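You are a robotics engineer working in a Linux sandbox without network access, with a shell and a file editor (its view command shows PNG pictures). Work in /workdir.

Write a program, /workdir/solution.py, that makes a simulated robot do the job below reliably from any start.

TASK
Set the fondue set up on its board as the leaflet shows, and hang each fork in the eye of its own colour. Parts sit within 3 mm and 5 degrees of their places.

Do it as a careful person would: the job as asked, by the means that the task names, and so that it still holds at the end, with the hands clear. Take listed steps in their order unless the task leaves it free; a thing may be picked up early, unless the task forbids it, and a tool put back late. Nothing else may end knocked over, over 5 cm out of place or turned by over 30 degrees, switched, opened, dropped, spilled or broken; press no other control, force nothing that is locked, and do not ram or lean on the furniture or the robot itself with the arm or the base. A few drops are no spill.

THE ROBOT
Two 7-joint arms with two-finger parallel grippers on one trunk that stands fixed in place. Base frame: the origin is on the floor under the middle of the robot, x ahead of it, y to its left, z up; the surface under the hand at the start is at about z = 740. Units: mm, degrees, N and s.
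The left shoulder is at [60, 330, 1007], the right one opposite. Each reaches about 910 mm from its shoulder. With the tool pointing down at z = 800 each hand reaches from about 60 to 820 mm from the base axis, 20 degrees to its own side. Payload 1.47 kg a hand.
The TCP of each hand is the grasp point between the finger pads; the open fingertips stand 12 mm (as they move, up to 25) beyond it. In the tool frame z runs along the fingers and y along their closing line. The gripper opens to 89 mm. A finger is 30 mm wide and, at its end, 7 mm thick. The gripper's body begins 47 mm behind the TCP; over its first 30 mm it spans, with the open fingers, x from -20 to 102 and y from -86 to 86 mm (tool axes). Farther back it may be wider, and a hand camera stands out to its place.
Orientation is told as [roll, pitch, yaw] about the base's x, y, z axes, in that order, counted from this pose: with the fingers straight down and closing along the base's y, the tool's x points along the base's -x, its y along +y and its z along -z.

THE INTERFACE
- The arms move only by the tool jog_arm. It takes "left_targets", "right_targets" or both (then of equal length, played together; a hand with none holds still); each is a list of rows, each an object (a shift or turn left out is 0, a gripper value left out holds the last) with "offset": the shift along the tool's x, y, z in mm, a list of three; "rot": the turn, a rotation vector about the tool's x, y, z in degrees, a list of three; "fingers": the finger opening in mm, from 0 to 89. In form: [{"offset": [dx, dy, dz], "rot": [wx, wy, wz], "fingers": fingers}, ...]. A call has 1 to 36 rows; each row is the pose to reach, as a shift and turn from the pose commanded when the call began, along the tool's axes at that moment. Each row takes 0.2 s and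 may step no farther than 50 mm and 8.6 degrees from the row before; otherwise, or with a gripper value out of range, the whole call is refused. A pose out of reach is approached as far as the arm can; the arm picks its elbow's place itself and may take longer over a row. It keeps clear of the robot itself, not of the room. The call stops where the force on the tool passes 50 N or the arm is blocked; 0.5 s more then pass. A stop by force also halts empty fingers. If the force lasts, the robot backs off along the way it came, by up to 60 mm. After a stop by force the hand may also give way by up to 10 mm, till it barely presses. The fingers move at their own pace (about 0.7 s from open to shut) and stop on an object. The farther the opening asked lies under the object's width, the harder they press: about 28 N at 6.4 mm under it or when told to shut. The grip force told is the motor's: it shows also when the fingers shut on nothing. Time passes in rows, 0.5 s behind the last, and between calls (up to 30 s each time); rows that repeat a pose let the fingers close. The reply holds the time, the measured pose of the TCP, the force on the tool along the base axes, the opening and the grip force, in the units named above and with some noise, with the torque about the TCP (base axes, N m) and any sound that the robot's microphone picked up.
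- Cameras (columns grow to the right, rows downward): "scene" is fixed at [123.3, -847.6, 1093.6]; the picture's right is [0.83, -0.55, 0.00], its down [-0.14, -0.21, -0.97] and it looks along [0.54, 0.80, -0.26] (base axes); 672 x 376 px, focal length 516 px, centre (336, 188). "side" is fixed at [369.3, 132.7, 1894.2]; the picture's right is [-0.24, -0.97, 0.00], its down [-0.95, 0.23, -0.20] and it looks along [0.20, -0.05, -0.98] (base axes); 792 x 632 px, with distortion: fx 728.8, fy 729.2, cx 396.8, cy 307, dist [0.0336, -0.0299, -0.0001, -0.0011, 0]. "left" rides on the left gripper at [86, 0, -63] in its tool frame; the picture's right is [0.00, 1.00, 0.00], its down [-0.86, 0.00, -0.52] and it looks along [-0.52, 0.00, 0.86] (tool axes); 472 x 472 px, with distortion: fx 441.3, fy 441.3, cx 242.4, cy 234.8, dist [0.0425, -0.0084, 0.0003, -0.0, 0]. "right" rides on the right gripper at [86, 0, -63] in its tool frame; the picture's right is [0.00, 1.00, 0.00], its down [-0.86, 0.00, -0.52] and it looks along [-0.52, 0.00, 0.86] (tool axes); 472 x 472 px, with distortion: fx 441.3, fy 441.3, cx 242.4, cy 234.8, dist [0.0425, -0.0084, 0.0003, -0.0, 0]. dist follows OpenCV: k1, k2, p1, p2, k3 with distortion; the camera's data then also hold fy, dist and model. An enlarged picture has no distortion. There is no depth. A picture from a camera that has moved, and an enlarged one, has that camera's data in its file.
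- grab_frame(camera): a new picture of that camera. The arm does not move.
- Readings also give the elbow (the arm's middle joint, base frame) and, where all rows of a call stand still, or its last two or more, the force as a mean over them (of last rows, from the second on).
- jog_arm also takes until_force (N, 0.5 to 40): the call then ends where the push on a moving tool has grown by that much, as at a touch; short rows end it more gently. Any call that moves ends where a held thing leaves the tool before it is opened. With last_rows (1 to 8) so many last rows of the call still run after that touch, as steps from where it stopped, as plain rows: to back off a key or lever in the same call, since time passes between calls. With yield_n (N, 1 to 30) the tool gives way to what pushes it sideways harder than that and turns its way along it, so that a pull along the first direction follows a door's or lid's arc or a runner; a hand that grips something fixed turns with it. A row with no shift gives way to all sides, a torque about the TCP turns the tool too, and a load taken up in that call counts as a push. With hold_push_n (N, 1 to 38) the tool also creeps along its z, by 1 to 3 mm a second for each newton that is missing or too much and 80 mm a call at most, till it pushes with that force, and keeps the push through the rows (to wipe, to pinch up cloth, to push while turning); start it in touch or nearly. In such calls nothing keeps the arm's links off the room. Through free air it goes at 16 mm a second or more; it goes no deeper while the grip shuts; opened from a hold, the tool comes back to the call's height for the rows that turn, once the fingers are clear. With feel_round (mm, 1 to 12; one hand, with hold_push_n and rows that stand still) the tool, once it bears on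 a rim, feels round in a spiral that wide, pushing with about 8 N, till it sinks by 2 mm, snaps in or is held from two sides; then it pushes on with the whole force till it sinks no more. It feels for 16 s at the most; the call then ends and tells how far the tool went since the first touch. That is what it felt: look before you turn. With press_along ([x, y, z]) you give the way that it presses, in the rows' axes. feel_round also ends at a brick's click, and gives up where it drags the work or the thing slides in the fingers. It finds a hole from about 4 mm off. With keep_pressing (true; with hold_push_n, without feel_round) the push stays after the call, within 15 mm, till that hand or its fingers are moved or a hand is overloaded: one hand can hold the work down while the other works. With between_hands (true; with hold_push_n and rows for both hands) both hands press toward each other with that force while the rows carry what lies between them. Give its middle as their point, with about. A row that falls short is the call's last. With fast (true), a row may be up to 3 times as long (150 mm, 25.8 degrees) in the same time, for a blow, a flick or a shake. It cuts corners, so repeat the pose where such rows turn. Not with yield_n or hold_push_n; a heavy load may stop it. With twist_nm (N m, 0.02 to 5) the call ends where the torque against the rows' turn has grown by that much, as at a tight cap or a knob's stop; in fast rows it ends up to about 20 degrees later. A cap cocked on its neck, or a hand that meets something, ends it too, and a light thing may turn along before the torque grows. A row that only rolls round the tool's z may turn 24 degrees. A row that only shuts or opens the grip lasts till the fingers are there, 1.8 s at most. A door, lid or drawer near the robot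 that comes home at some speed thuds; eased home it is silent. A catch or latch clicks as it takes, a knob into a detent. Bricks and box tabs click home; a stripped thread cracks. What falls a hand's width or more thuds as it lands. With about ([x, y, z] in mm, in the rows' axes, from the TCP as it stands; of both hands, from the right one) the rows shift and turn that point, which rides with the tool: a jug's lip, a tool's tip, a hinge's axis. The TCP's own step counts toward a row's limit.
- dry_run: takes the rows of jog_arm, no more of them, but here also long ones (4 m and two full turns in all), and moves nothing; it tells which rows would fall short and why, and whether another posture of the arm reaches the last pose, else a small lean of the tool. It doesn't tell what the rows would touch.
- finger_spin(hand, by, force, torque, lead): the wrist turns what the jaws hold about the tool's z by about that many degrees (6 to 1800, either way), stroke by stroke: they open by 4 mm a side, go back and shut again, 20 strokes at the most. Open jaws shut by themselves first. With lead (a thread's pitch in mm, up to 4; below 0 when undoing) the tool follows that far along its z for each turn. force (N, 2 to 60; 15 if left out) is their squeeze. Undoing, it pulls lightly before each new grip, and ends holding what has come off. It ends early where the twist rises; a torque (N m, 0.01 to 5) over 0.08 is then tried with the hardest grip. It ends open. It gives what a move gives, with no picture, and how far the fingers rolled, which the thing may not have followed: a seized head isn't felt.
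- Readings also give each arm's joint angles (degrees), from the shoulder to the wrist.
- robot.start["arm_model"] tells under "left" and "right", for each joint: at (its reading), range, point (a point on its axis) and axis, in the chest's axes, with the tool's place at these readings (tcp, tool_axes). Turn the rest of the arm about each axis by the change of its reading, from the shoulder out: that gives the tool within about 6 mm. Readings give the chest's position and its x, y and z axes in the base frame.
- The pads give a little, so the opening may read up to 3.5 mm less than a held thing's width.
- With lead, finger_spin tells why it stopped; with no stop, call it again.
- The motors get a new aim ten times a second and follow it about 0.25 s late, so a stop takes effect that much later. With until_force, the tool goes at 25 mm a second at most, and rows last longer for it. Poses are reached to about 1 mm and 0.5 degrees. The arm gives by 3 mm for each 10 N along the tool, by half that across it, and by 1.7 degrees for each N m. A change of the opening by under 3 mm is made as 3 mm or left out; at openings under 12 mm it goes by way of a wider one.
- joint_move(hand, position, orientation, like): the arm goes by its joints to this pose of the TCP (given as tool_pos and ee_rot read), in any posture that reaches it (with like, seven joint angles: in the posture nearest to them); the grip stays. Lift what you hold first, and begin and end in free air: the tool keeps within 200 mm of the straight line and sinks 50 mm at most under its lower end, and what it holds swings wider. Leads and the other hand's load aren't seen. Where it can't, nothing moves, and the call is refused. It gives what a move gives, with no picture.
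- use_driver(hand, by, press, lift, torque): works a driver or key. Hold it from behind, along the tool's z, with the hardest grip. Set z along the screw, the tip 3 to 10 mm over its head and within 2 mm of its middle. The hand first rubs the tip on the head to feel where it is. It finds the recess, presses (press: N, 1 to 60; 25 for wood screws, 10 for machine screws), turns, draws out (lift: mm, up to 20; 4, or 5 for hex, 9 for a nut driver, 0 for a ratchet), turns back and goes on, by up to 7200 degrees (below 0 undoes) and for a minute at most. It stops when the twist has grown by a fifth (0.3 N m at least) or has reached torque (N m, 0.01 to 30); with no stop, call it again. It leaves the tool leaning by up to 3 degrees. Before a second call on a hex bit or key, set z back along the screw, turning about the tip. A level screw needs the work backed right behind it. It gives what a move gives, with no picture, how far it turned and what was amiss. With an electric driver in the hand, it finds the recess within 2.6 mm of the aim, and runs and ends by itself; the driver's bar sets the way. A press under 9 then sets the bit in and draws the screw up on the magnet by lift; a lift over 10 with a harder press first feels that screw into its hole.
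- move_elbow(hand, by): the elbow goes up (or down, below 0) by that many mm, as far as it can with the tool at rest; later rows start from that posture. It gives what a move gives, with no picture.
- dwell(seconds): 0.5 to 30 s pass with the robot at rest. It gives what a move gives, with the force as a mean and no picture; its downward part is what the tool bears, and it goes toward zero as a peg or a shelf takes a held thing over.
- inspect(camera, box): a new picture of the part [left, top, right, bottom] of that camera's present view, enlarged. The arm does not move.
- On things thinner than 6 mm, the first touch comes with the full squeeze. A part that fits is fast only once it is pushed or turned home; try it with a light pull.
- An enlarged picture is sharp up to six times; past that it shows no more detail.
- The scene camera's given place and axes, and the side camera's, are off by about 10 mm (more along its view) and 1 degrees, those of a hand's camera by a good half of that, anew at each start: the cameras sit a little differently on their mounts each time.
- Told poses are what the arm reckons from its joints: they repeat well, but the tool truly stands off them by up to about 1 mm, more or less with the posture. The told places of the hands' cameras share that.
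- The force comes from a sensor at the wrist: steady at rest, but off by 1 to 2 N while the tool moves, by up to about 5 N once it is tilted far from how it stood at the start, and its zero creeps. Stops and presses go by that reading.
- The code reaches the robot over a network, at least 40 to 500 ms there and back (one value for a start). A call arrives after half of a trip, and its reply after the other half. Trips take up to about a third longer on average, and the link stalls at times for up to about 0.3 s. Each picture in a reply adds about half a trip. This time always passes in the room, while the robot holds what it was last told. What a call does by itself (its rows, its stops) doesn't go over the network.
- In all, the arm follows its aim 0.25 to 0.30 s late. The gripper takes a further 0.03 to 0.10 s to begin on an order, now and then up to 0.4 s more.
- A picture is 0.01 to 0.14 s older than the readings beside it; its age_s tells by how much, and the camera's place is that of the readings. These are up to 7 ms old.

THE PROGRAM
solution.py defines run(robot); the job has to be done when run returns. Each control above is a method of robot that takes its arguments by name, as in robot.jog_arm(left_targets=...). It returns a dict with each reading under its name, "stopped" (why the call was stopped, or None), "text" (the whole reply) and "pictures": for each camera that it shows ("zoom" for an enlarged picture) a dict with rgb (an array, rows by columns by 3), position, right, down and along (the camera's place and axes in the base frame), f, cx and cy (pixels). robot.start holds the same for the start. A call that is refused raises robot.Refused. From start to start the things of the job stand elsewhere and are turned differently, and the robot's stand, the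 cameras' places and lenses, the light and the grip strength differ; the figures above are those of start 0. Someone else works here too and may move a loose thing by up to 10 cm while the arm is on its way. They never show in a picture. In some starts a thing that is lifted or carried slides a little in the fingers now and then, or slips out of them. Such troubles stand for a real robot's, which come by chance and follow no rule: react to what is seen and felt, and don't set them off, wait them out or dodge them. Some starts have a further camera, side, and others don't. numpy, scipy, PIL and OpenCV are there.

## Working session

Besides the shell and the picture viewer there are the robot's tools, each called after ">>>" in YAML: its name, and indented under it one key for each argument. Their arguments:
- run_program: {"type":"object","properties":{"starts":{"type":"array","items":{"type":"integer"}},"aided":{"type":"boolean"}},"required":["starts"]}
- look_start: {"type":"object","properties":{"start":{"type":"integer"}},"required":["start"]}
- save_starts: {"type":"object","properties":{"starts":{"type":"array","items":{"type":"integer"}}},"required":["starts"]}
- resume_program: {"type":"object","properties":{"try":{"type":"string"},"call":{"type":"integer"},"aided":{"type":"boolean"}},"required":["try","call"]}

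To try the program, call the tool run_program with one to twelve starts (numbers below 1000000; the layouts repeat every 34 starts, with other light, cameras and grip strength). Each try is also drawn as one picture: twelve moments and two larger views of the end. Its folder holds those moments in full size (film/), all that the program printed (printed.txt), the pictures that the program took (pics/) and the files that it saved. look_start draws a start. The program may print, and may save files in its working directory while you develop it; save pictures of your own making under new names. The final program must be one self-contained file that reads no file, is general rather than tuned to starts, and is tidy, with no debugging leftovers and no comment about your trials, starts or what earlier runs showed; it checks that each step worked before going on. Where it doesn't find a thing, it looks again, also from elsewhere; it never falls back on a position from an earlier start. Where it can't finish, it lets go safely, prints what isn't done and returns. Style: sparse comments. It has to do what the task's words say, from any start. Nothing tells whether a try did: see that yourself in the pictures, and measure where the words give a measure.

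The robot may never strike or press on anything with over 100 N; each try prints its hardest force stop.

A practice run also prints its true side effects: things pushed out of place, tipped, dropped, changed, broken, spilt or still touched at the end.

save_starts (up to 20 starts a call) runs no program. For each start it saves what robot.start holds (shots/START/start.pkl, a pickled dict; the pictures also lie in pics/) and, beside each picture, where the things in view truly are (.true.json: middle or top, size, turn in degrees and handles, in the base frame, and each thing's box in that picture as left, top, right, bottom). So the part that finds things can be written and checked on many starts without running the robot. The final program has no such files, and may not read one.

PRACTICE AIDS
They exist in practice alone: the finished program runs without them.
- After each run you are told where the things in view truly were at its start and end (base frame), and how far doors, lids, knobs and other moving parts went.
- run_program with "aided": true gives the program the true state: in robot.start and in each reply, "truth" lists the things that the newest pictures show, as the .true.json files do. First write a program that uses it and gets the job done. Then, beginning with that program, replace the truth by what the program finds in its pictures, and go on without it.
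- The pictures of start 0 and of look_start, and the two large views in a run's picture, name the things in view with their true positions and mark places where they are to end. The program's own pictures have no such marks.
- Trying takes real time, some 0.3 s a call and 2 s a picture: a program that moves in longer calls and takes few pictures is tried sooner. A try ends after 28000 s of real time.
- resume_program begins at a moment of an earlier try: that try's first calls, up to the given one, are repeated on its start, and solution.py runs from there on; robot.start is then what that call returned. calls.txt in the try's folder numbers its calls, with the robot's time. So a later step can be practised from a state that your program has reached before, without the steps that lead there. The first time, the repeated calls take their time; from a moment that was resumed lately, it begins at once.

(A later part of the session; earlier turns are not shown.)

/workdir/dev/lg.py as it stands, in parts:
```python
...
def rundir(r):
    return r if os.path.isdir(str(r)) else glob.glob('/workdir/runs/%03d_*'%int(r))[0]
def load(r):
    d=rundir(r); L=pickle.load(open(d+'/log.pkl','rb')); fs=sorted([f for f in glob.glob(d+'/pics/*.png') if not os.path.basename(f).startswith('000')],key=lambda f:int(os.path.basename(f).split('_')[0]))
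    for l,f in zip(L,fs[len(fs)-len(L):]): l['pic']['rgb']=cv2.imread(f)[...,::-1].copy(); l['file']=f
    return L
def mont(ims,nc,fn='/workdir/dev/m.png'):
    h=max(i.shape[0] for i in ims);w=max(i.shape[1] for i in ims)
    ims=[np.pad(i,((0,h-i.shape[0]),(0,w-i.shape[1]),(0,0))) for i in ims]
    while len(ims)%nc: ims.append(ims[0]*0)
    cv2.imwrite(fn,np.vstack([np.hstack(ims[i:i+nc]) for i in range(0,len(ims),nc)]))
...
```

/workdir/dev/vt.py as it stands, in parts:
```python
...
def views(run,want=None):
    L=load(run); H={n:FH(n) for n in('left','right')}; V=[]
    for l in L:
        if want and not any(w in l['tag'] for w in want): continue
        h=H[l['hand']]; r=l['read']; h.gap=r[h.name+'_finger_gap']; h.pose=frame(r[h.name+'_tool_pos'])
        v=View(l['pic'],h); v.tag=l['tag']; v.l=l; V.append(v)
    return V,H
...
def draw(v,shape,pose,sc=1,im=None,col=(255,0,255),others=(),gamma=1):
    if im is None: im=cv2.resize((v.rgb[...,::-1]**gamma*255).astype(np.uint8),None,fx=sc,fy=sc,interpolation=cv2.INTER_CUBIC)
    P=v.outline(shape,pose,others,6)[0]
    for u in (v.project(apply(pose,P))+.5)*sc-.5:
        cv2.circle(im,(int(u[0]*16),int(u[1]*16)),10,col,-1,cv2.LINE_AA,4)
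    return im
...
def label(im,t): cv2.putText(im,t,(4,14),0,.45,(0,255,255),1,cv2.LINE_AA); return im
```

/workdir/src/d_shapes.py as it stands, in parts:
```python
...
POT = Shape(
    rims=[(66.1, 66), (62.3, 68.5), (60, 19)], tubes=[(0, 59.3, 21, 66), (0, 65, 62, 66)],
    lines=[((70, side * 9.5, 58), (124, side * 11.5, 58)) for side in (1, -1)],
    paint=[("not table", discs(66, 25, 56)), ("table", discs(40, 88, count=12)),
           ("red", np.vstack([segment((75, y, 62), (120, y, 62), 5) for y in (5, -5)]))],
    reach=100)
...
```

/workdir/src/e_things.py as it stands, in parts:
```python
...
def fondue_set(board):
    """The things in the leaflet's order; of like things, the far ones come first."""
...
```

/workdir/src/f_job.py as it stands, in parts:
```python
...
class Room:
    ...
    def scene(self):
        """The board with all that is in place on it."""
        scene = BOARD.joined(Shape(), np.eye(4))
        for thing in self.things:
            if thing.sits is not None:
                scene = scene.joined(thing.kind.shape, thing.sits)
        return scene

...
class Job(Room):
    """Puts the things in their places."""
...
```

```bash
cd /workdir; cut -c1-210 runs/012_start40/out.txt | head -150
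```

```text
[26 31s] board found [675.8  -4.7 740. ] -90.5 err[ 0.5 -0.7 -0. ] 0.78/1.00 0.81/1.00
[41 56s] mount right [-2.9  2.2 -9.5  0.3  0.4 -0.1] err[ 0.1  0.1 -0. ] 0.88/1.00 0.88/1.00 0.82/1.00 0.86/1.00 0.91/1.00
[58 82s] mount left [ 2.7 -1.4 -1.  -0.  -0.5  0.8] err[ 0.4  0.4 -0. ] 0.84/1.00 0.84/1.00 0.78/1.00 0.88/1.00 0.88/0.90
[58 82s] leaflet [835.1 124.4] missing [] 
[58 82s] burner bowl left tilt 0 margin 29
[62 111s]   confirm 0.84/0.89 err[ 1.1  0.4 -0. ]
[64 112s]   confirm 0.78/0.88 err[0.7 0.4 0. ]
[67 119s]   picked gap 58.0
[69 123s]   sight 0.76/1.00 0.76/1.00 0.75/1.00 held moved [ 0.2  0.1  0.9  0.2 -0.1 -0. ] board [-0.4  0. ] 0.0 err[0.1 0.4 0. ]
[71 125s]   sight 0.71/1.00 0.71/1.00 0.23/1.00 held moved [ 0.  -0.1  0.1 -0.  -0.  -0. ] board [-0.5  0.2] 0.0 err[0.  0.6 0. ]
[73 130s]   lower 1.1 [-0.2 -0.3  0.3]
[76 133s]   verify burner bowl True 0.71/1.00 0.79/0.69 0.80/0.70 [0.3 0.2 0. ] err[ 1.  0. -0.]
[76 133s] fuel tin left tilt 0 margin 30
[80 137s]   confirm 0.87/0.91 err[ 0.5 -0.1  0. ]
[82 139s]   confirm 0.86/0.87 err[ 0.3 -0.3  0. ]
[85 145s]   picked gap 46.8
[87 149s]   sight 0.90/1.00 0.90/1.00 0.63/1.00 held moved [ 0.1 -0.   0.6  0.2  0.2  0. ] board [-0.2  0.2] 0.1 err[0.3 0.6 0. ]
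[89 150s]   sight 0.91/1.00 0.91/1.00 0.54/1.00 held moved [-0.2  0.  -0.2 -0.   0.2  0. ] board [-0.7  0.2] 0.0 err[-0.1  0.5  0. ]
[91 157s]   lower 0.7 [ 0.1 -0.1  0.1]
[94 160s]   verify fuel tin True 0.71/1.00 0.90/1.00 0.91/1.00 [0.9 0.5 0. ] err[ 0.3  0.4 -0. ]
[94 160s] burner cover left tilt 0 margin 30
[99 167s]   confirm 0.93/0.79 err[ 0.3 -0.1  0. ]
[101 169s]   confirm 0.90/0.89 err[ 0.  -0.1  0. ]
[104 175s]   picked gap 58.0
[107 181s]   sight 0.81/1.00 0.81/1.00 0.71/1.00 held moved [ 0.3 -0.1  0.9  0.1 -0.1 -0. ] board [-0.3  0.1] 0.0 err[0.3 0.5 0. ]
[109 183s]   sight 0.76/1.00 0.76/1.00 0.48/1.00 held moved [ 0.  -0.   0.  -0.1 -0.1 -0. ] board [-0.6  0.1] 0.0 err[-0.   0.5  0. ]
[111 188s]   lower 1.1 [0.  0.3 0.3]
[114 191s]   verify burner cover True 0.69/1.00 0.93/0.64 0.94/0.64 [ 0.3 -0.   0. ] err[ 0.8  0.1 -0. ]
[114 191s] snuffer right tilt 24 margin 29
[120 199s]   confirm 0.78/0.86 err[-0.1 -0.   0. ]
[122 201s]   confirm 0.73/0.86 err[-0.5  0.2  0. ]
[125 207s]   picked gap 16.1
[128 216s]   sight 0.56/1.00 0.57/1.00 0.82/1.00 held moved [-0.7  0.4  0.3  0.  -0.  -0. ] board [-0.4 -0.5] 0.1 err[ 0.4 -0.1  0. ]
[130 218s]   sight 0.57/1.00 0.54/1.00 0.63/1.00 held moved [-0.  -0.1 -0.1 -0.  -0.1  0. ] board [-1.1 -0.2] 0.1 err[-0.4  0.1  0. ]
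[132 223s]   lower 0.3 [-0.3 -0.4  0.4]
[135 226s]   verify snuffer True 0.82/1.00 0.86/1.00 0.87/1.00 [-0.1  0.9  0. ] err[ 0.7 -0.5 -0. ]
[135 226s] leg 1 left tilt 36 margin 19
[142 236s]   confirm 0.83/0.91 err[0.5 0.5 0. ]
[144 238s]   confirm 0.86/0.87 err[0.4 0.2 0. ]
[147 243s]   picked gap 12.0
[150 250s]   sight 0.64/1.00 0.64/1.00 0.85/1.00 held moved [ 0.2 -0.1  0.3 -0.2 -0.3  0. ] board [-0.1  0.2] -0.0 err[0.3 0.6 0. ]
[152 253s]   sight 0.59/1.00 0.60/1.00 0.51/1.00 held moved [ 0.  -0.1  1.3  0.   0.1  0. ] board [-0.3 -0. ] 0.0 err[0.2 0.4 0. ]
[154 259s]   lower 1.4 [-0.3 -0.3 -0.1]
[157 262s]   verify leg 1 True 0.80/1.00 0.78/1.00 0.78/1.00 [-0.5  0.5  0. ] err[ 0.3 -0.3 -0. ]
[157 262s] leg 2 left tilt 36 margin 30
[162 269s]   confirm 0.82/0.91 err[ 0.7 -0.3  0. ]
[164 271s]   confirm 0.87/0.86 err[ 0.5 -0.3  0. ]
[167 276s]   picked gap 12.0
[170 284s]   sight 0.57/1.00 0.59/1.00 0.80/1.00 held moved [ 0.3  0.1  0.5 -0.2 -0.1 -0. ] board [-0.   0.3] -0.1 err[ 0.   0.6 -0. ]
[172 286s]   sight 0.64/1.00 0.67/1.00 0.76/1.00 held moved [-0.1 -0.2  0.1 -0.1  0.1 -0. ] board [-0.2  0.1] -0.1 err[-0.1  0.4  0. ]
[174 293s]   lower 0.5 [-0.5  0.   0.2]
[177 295s]   verify leg 2 True 0.74/1.00 0.52/1.00 0.52/1.00 [ 0.3 -0.  -0. ] err[ 0.8  0.3 -0. ]
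[177 295s] leg 3 right tilt 24 margin 30
[183 304s]   confirm 0.96/0.60 err[ 0.  -0.2  0. ]
[185 306s]   confirm 0.86/0.75 err[ 0.  -0.2  0. ]
[188 312s]   picked gap 12.0
[189 313s]    [stopped] stopped in row 5 (right hand): the held thing left the tool; the commanded pose is now the measured one
[189 313s]   SETBACK look leg_3 in transfer: stopped in row 5 (right hand): the held thing left the tool; the commanded pose is now the measured one 
[195 320s]   found leg 3 [ 742.  -131.6  745. ] err[0.  0.4 0. ] 0.79/0.95 0.55/0.66 0.21/0.90 0.19/0.72 0.08/0.70
[195 320s] leg 3 right tilt 24 margin 30
[199 325s]   confirm 0.96/0.60 err[0.1 0.5 0. ]
[201 326s]   confirm 0.88/0.74 err[-0.1  0.4  0. ]
[204 332s]   picked gap 12.0
[207 338s]   sight 0.67/1.00 0.69/1.00 0.82/1.00 held moved [-0.5  0.4  0.3 -0.2 -0.2 -0. ] board [-0.5 -0.2] 0.1 err[ 0.   0.2 -0. ]
[209 340s]   sight 0.58/1.00 0.60/1.00 0.72/1.00 held moved [ 0.1 -0.1  0.1 -0.1 -0.   0. ] board [-0.6  0.2] 0.1 err[-0.   0.6 -0. ]
[211 345s]   lower hover leg_3 HIGH 15.4 [-0.6 -0.4 -0.9]
[212 363s]   felt round time_s: 363.0 left_tool_pos: [330.2, 559.8, 1080.2] left_ee_rot: [0.0, 10.2, -160.2] left_contact_force: [-0.5, -0.3, -0.3] left_mean force: [-0.67, 0.0, -0.43] left_moment: [0.05, -0.09
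[214 366s]   SETBACK after leg_3 in let_go: the right hand fell short by 7 mm and 1 degrees 
[222 377s]   verify leg 3 True 0.73/1.00 0.62/1.00 0.62/1.00 [-0.2 -0.5 -0. ] err[ 0.3  0.5 -0. ]
[222 377s]   found leg 3 sits  
[222 377s] stove ring left tilt 0 margin 22
[226 383s]   confirm 0.56/0.93 err[0.5 0.4 0. ]
[228 385s]   confirm 0.48/0.90 err[0.3 0.2 0. ]
[231 390s]   picked gap 13.9
[234 396s]   sight 0.57/1.00 0.57/1.00 0.63/1.00 held moved [ 0.3 -0.7  0.5  0.2  0.9 -0.2] board [-0.1 -0.5] -0.0 err[ 0.3 -0.1  0. ]
[236 398s]   sight 0.58/1.00 0.58/1.00 0.54/1.00 held moved [ 0.   0.   0.2 -0.1 -0.3  0. ] board [ 0.1 -0. ] 0.0 err[0.6 0.3 0. ]
[238 404s]   lower 1.4 [-1.  -0.5 -1.9]
[241 407s]   verify stove ring True 0.69/1.00 0.62/0.87 0.63/0.87 [-0.3  0.4  0. ] err[ 0.9  0.5 -0. ]
[241 407s] pot left tilt 10 margin 30
[245 412s]   confirm 0.89/0.69 err[ 0.7 -0.7 -0. ]
[247 414s]   confirm 0.84/0.79 err[ 0.5 -0.6 -0. ]
[250 421s]   picked gap 7.9
[253 430s]   SETBACK sight pot in sight: the board has been moved 0.58/1.00 0.59/1.00 0.32/1.00
[260 450s]   set down pot [489.8 531.7 740. ]
[265 457s] board found [675.9  -3.8 740. ] -91.1 err[ 0.6  0.2 -0. ] 0.69/1.00
[271 463s]   found pot [488.7 529.2 740. ] err[-0.6 -1.1 -0. ] 0.72/1.00 0.90/0.80 0.84/0.60
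[271 463s] pot left tilt 10 margin 30
[275 468s]   confirm 0.88/0.69 err[ 0.3 -0.4 -0. ]
[277 470s]   confirm 0.85/0.80 err[ 0.4 -0.7  0. ]
[280 476s]   picked gap 7.9
[283 485s]   SETBACK sight pot in sight: the board has been moved 0.57/1.00 0.59/1.00 0.34/1.00
[290 504s]   set down pot [489.7 529.7 740. ]
[295 512s] board found [675.8  -3.9 740. ] -91.1 err[ 0.6  0.1 -0. ] 0.67/1.00
[301 518s]   found pot [488.9 527.7 740. ] err[ 0.1 -0.8 -0. ] 0.72/1.00 0.89/0.81 0.83/0.60
[301 518s] pot left tilt 10 margin 30
[305 523s]   confirm 0.88/0.69 err[ 0.7  0.2 -0. ]
[307 525s]   confirm 0.85/0.80 err[ 0.6 -0.  -0. ]
[310 531s]   picked gap 7.9
[313 540s]   SETBACK sight pot in sight: the board has been moved 0.56/1.00 0.59/1.00 0.33/1.00
[320 559s]   set down pot [489.4 528.4 740. ]
[325 564s] board found [675.6  -3.8 740. ] -91.1 err[ 0.4  0.2 -0. ] 0.69/1.00
[331 570s]   found pot [487.7 525.7 740. ] err[-0.6 -0.8 -0. ] 0.70/1.00 0.87/0.81 0.82/0.61
[331 570s] pot left tilt 10 margin 30
[335 576s]   confirm 0.88/0.70 err[ 0.4  0.2 -0. ]
[337 578s]   confirm 0.84/0.80 err[ 0.  -0.1 -0. ]
[340 584s]   picked gap 7.9
[343 593s]   sight 0.47/1.00 0.58/1.00 0.38/1.00 held moved [-0.7 -0.2 -8.4  0.5 -2.4 -0.1] board [-0.6  0.2] -0.1 err[-0.4  0.8  0. ]
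[345 595s]   sight 0.58/1.00 0.58/1.00 0.38/1.00 held moved [ 0.1 -0.2 -0.1 -0.1 -0.1  0.1] board [-0.4  0.2] -0.1 err[-0.3  0.7  0. ]
[347 601s]   lower 0.4 [-1.1 -0.2 -2.3]
[350 604s]   verify pot True 0.68/1.00 0.82/0.95 0.82/0.95 [ 0.8 -0.3  0. ] err[ 1.4  0.7 -0. ]
[350 604s] splash guard left tilt 10 margin 30
[355 612s]   confirm 0.79/0.86 err[0.6 0.3 0. ]
[357 613s]   confirm 0.73/0.91 err[-0.1  0.3  0. ]
[360 619s]   picked gap 77.2
[363 626s]   sight 0.70/1.00 0.69/1.00 0.64/1.00 held moved [-0.2 -0.2  1.2 -0.2  0.1 -0. ] board [-0.6 -0.6] 0.2 err[ 0.5 -0.1  0. ]
[365 628s]   sight 0.71/1.00 0.72/1.00 0.39/1.00 held moved [ 0.2 -0.1 -0.  -0.1 -0.2 -0. ] board [-0.6 -0.8] 0.2 err[ 0.5 -0.2  0. ]
[367 633s]   lower 0.4 [-0.3  0.3  0.3]
[370 636s]   verify splash guard True 0.81/1.00 0.75/1.00 0.75/1.00 [1.  0.2 0. ] err[0.9 0.6 1. ]
[370 636s] green fork left tilt 30 margin 22
[374 642s]   confirm 0.71/1.00 err[0.6 0.5 0. ]
[376 644s]   confirm 0.73/1.00 err[0.6 0.4 0. ]
[379 649s]   picked gap 12.8
[383 656s]   sight 0.69/1.00 0.69/1.00 0.82/1.00 held moved [ 0.2 -0.1  0.1 -0.   0.1 -0.1] board [0.1 0. ] -0.0 err[ 0.6  0.6 -0. ]
[386 659s]   sight 0.66/1.00 0.66/1.00 0.69/1.00 held moved [-0.  -0.  -0.2 -0.  -0.  -0.1] board [-0.1  0.4] -0.0 err[ 0.3  1.  -0. ]
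[390 673s]   lower 0.1 [-0.7 -0.3  0.5]
[393 676s]   verify green fork True 0.80/1.00 0.66/1.00 0.68/1.00 [-1.  -0.5  0. ] err[-0.3  0.  58. ]
[393 676s] yellow fork left tilt 30 margin 24
[397 682s]   confirm 0.71/0.99 err[0.4 1.1 0. ]
[399 684s]   confirm 0.71/1.00 err[0.6 0.8 0. ]
[402 689s]   picked gap 12.8
[403 692s]    [stopped] stopped in row 11 (left hand): the held thing left the tool; the commanded pose is now the measured one
[403 692s]   SETBACK look yellow_fork in transfer: stopped in row 11 (left hand): the held thing left the tool; the commanded pose is now the measured one 
[409 700s]   found yellow fork [ 420.3 -131.6  746.5] err[  1.8   0.4 -11.5] 0.79/0.55 0.43/0.77 0.82/0.57 0.44/0.76
[409 700s] yellow fork left tilt 30 margin 30
[413 705s]   confirm 0.75/1.00 err[  1.4   1.  -11.5]
[415 707s]   confirm 0.72/0.99 err[  2.4   0.5 -11.5]
[418 712s]   picked gap 12.8
[423 720s]   sight 0.39/1.00 0.73/1.00 0.66/1.00 held moved [ 4.4 -0.1  1.9 -0.1 -5.4 -0. ] board [-0.4 -0.5] -0.1 err[0.  0.1 0. ]
[426 723s]   sight 0.71/1.00 0.71/1.00 0.69/1.00 held moved [-0.  -0.  -0.1 -0.  -0.  -0. ] board [-0.4  0.2] -0.1 err[0.1 0.8 0. ]
[430 737s]   lower -0.1 [-0.5  0.   0.5]
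[433 740s]   verify yellow fork True 0.61/1.00 0.63/1.00 0.63/1.00 [0.  0.4 0. ] err[-0.1 -0.1 58. ]
[433 740s] blue fork left tilt 30 margin 23
[438 746s]   confirm 0.66/1.00 err[0.  0.2 0. ]
[440 748s]   confirm 0.65/1.00 err[-0.5  0.3  0. ]
[443 754s]   picked gap 12.8
[448 762s]   sight 0.68/1.00 0.68/1.00 0.75/1.00 held moved [ 0.1 -0.2 -0.  -0.1  0.1 -0.2] board [0.3 0.5] -0.0 err[0.8 1.1 0. ]
[451 764s]   sight 0.68/1.00 0.69/1.00 0.74/1.00 held moved [-0.  -0.  -0.3 -0.  -0.  -0.1] board [-0.1  0.3] 0.0 err[ 0.4  0.8 -0. ]
[455 779s]   lower 0.1 [-0.4 -0.4  0.3]
[458 781s]   verify blue fork True 0.79/1.00 0.67/1.00 0.67/1.00 [-0.3 -1.  -0. ] err[-0.6  0.9 58. ]
[458 781s] red fork left tilt 30 margin 23
```

View /workdir/runs/012_start40/film.png

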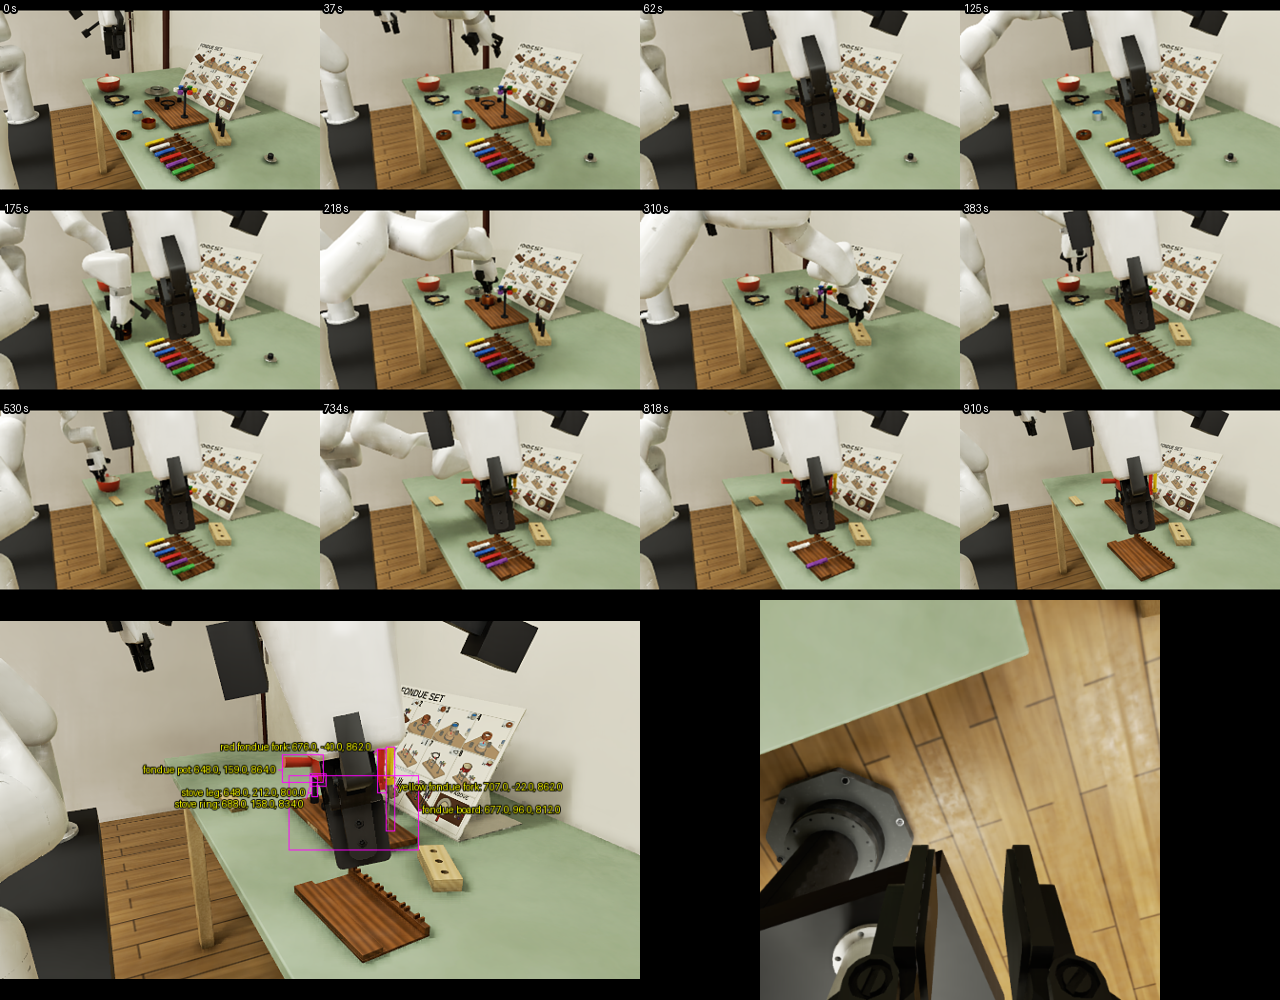

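```bash
cd /workdir; sed -n '189,191p;211,215p;403,405p' runs/012_start40/calls.txt | cut -c1-260; grep -n "stopped" runs/012_start43/out.txt | cut -c1-150; cd dev; cat >> vt.py <<'E'
def logged(r,*want):
    """views of a run of the real program, with its own calibration"""
    V,H=views(r,want)
    last=load_last(r)
    for n,(m,b) in last['mounts'].items(): H[n].mount,H[n].balance=m,b
    return V
def load_last(r): return pickle.load(open(rundir(r)+'/log.pkl','rb'))[-1]['extra']
def state(v):
    e=v.l['extra']; J=Job.__new__(Job); J.surveyed=True; J.parked=set(); J.board=e['board']; J.leaflet=e['leaflet']; J.things=fondue_set(J.board)
    for t in J.things: t.pose,t.sits=e['things'][t.name]
    return J,{t.name.replace(' ','_'):t for t in J.things}
E
cat > v19.py <<'E'
from vt import *
ims=[]
for r in ('/workdir/runs/012_start40','/workdir/runs/012_start43'):
    V=logged(r,'sight pot','hover pot','find yellow','look yellow','find red_fork')
    for v in V:
        J,T=state(v)
        if 'pot' in v.tag:
            if len(ims) in (1,2) and 'sight' in v.tag and v.l['call']<340: continue
            ims.append(label(draw(v,J.scene(),J.board,others=[(POT,v.tool@v.l['extra']['held'])]),v.tag))
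        elif v.l['call']>403 or 'find' in v.tag: ims.append(label((v.rgb[...,::-1]*255).astype(np.uint8).copy(),v.tag))
mont(ims[:12],4)
E
OMP_NUM_THREADS=1 python v19.py
```

```text
189 313.1 s jog_arm
190 314.0 s jog_arm
191 316.4 s jog_arm
211 344.9 s jog_arm
212 363.0 s jog_arm
213 364.4 s jog_arm
214 366.2 s jog_arm
215 368.1 s jog_arm
403 692.0 s jog_arm
404 692.9 s jog_arm
405 694.5 s jog_arm
60:[199 347s]    [stopped] stopped in row 3 (right hand): it sank and bears again, or is held from two sides; the commanded pose is now the measured o
123:[375 636s]    [stopped] stopped in row 6 (right hand): the held thing left the tool; the commanded pose is now the measured one
124:[375 636s]   SETBACK look red_fork in transfer: stopped in row 6 (right hand): the held thing left the tool; the commanded pose is now the measure
```

View /workdir/dev/m.png

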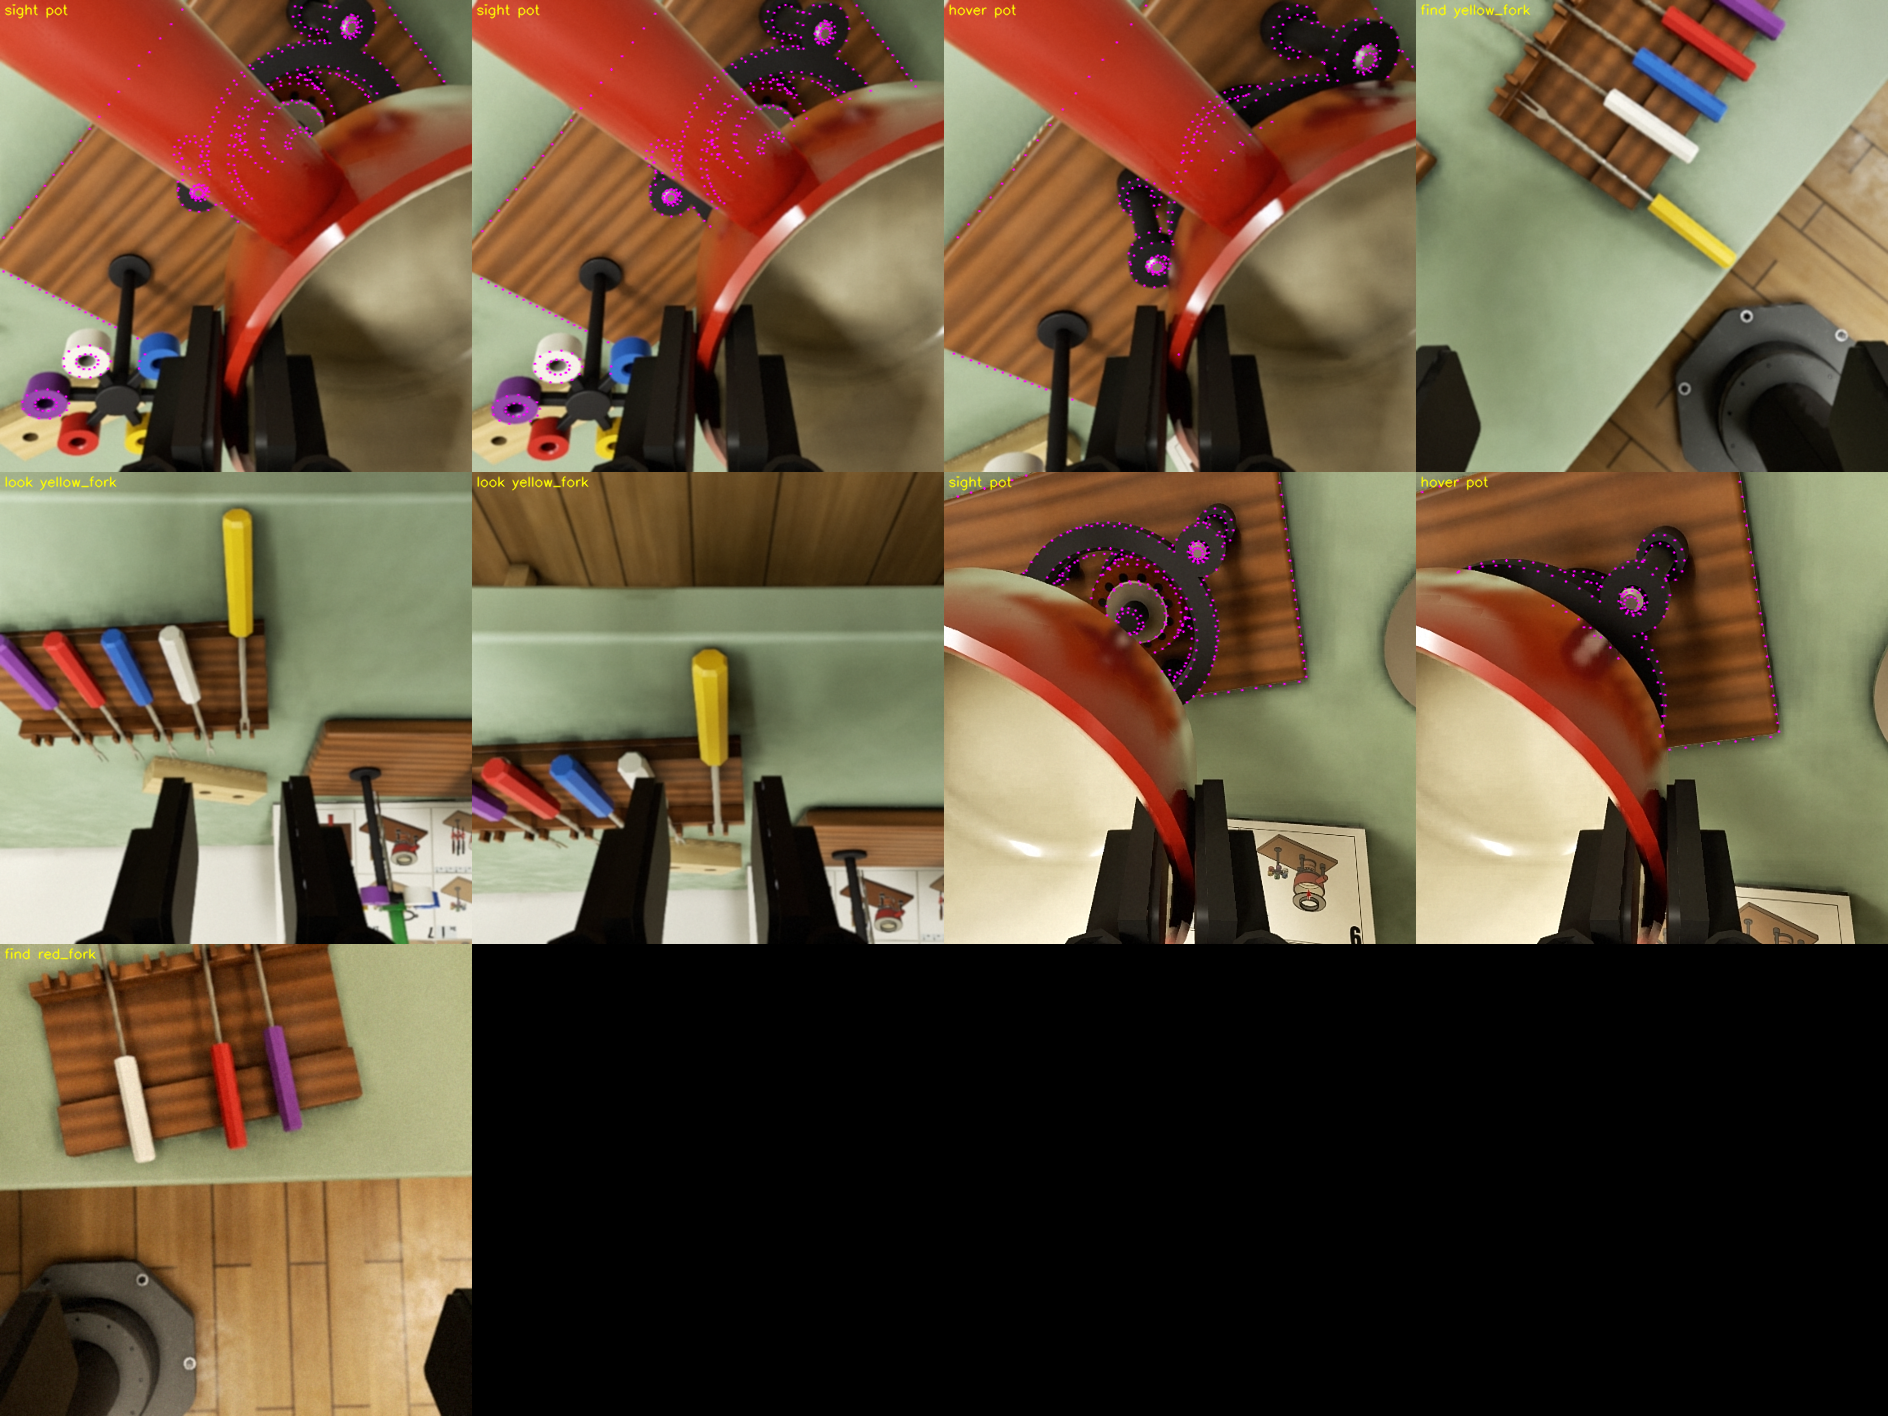

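```bash
cd /workdir; cat src/a_base.py > solution.py; cat >> solution.py <<'E'
np.set_printoptions(precision=2,suppress=True)
def run(robot):
    r=robot.start
    def show(r): print(r['right_tool_pos'],r['right_ee_rot'],r['right_contact_force'],r.get('right_mean force'),r['right_moment'],(r.get('stopped') or '')[:60])
    show(r)
    R=Rotation.from_euler('xyz',r['right_ee_rot'],degrees=True).as_matrix()@np.diag([-1.,1,-1]); d=-R[2]
    for f in (3,6,10,15):
        r=robot.jog_arm(right_targets=[{'offset':(d*1.5*i).tolist()} for i in range(1,12)],until_force=f); show(r)
        if not r['stopped']: break
    print(r['text'])
E
```

```text
(no output)
```

>>> resume_program:
  try: "runs/012_start40"
  call: 211
  aided: true

```text
start 40: the program ran to its end; ended at 348 s after 1 calls; force stops 0; side effects: fo leg1 is still touched; picture: runs/013_start40/film.png
truly, at the start (base frame, mm): fondue board middle [677.0, 96.0, 812.0], turned -91.0 degrees; stove leg middle [742.0, -132.0, 785.0], turned -113.0 degrees; stove leg middle [726.0, -169.0, 785.0], turned -113.0 degrees; stove leg middle [710.0, -205.0, 785.0], turned -113.0 degrees; burner bowl middle [523.0, 19.0, 753.0], turned 76.0 degrees; fuel tin middle [507.0, 105.0, 756.0], turned -151.0 degrees; burner cover middle [410.0, -15.0, 747.0], turned 71.0 degrees; burner snuffer middle [776.0, -358.0, 752.0], turned -4.0 degrees; stove ring middle [484.0, 340.0, 756.0], turned -87.0 degrees; fondue pot middle [494.0, 562.0, 775.0], turned 171.0 degrees; splash guard middle [722.0, 380.0, 753.0], turned -86.0 degrees; red fondue fork middle [549.0, -231.0, 761.0], turned -85.0 degrees; yellow fondue fork middle [540.0, -130.0, 761.0], turned -85.0 degrees; green fondue fork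 middle [554.0, -299.0, 761.0], turned -85.0 degrees; blue fondue fork middle [546.0, -197.0, 761.0], turned -85.0 degrees; white fondue fork middle [543.0, -163.0, 761.0], turned -85.0 degrees
truly, at the end (base frame, mm): fondue board middle [677.0, 96.0, 812.0], turned -91.0 degrees; stove leg middle [647.0, 106.0, 800.0], turned -112.0 degrees; stove leg middle [741.0, 158.0, 800.0], turned -91.0 degrees; stove leg middle [648.0, 212.0, 800.0], turned -115.0 degrees; burner bowl middle [678.0, 158.0, 773.0], turned 125.0 degrees; fuel tin middle [679.0, 157.0, 780.0], turned -140.0 degrees; burner cover middle [678.0, 158.0, 793.0], turned 100.0 degrees; burner snuffer middle [679.0, 159.0, 806.0], turned 33.0 degrees; stove ring middle [484.0, 340.0, 756.0], turned -87.0 degrees; fondue pot middle [494.0, 562.0, 775.0], turned 171.0 degrees; splash guard middle [722.0, 380.0, 753.0], turned -86.0 degrees; red fondue fork middle [549.0, -231.0, 761.0], turned -85.0 degrees; yellow fondue fork middle [540.0, -130.0, 761.0], turned -85.0 degrees; green fondue fork middle [554.0, -299.0, 761.0], turned -85.0 degrees; blue fondue fork middle [546.0, -197.0, 761.0], turned -85.0 degrees; white fondue fork middle [543.0, -163.0, 761.0], turned -85.0 degrees
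[637.2, 104.3, 850.3] [-0.2, 23.9, -174.5] [-0.6, -0.4, -0.9] None [0.03, -0.06, 0.01] stopped in row 11 (right hand): the force on the tool change
[637.0, 104.1, 835.0] [-0.2, 24.0, -174.5] [-0.7, -0.3, 0.7] None [0.01, -0.04, 0.0] 
time_s: 347.8
left_tool_pos: [330.0, 559.8, 1080.1]
left_ee_rot: [0.0, 10.2, -160.2]
left_contact_force: [-0.6, 0.2, -0.5]
left_moment: [-0.02, -0.11, -0.03]
left_finger_gap: 22.8
left_finger_force: 0.0
left_joint angles: [-49.6, -32.1, 5.0, 130.2, 7.4, 72.8, -27.0]
left_elbow: [-8.8, 242.0, 1283.0]
right_tool_pos: [637.0, 104.1, 835.0]
right_ee_rot: [-0.2, 24.0, -174.5]
right_contact_force: [-0.7, -0.3, 0.7]
right_moment: [0.01, -0.04, 0.0]
right_finger_gap: 12.0
right_finger_force: 28.3
right_joint angles: [42.8, 45.1, -4.4, 80.7, -17.6, 35.4, 47.4]
right_elbow: [241.7, -166.9, 1177.1]
right joints allow a turn about the tool's z of: [160.0, -240.0]
chest position: [0.3, -0.0, 1007.1]
chest axes: [[1.0, 0.0, 0.0], [0.0, 1.0, 0.0], [0.0, 0.0, 1.0]]
```

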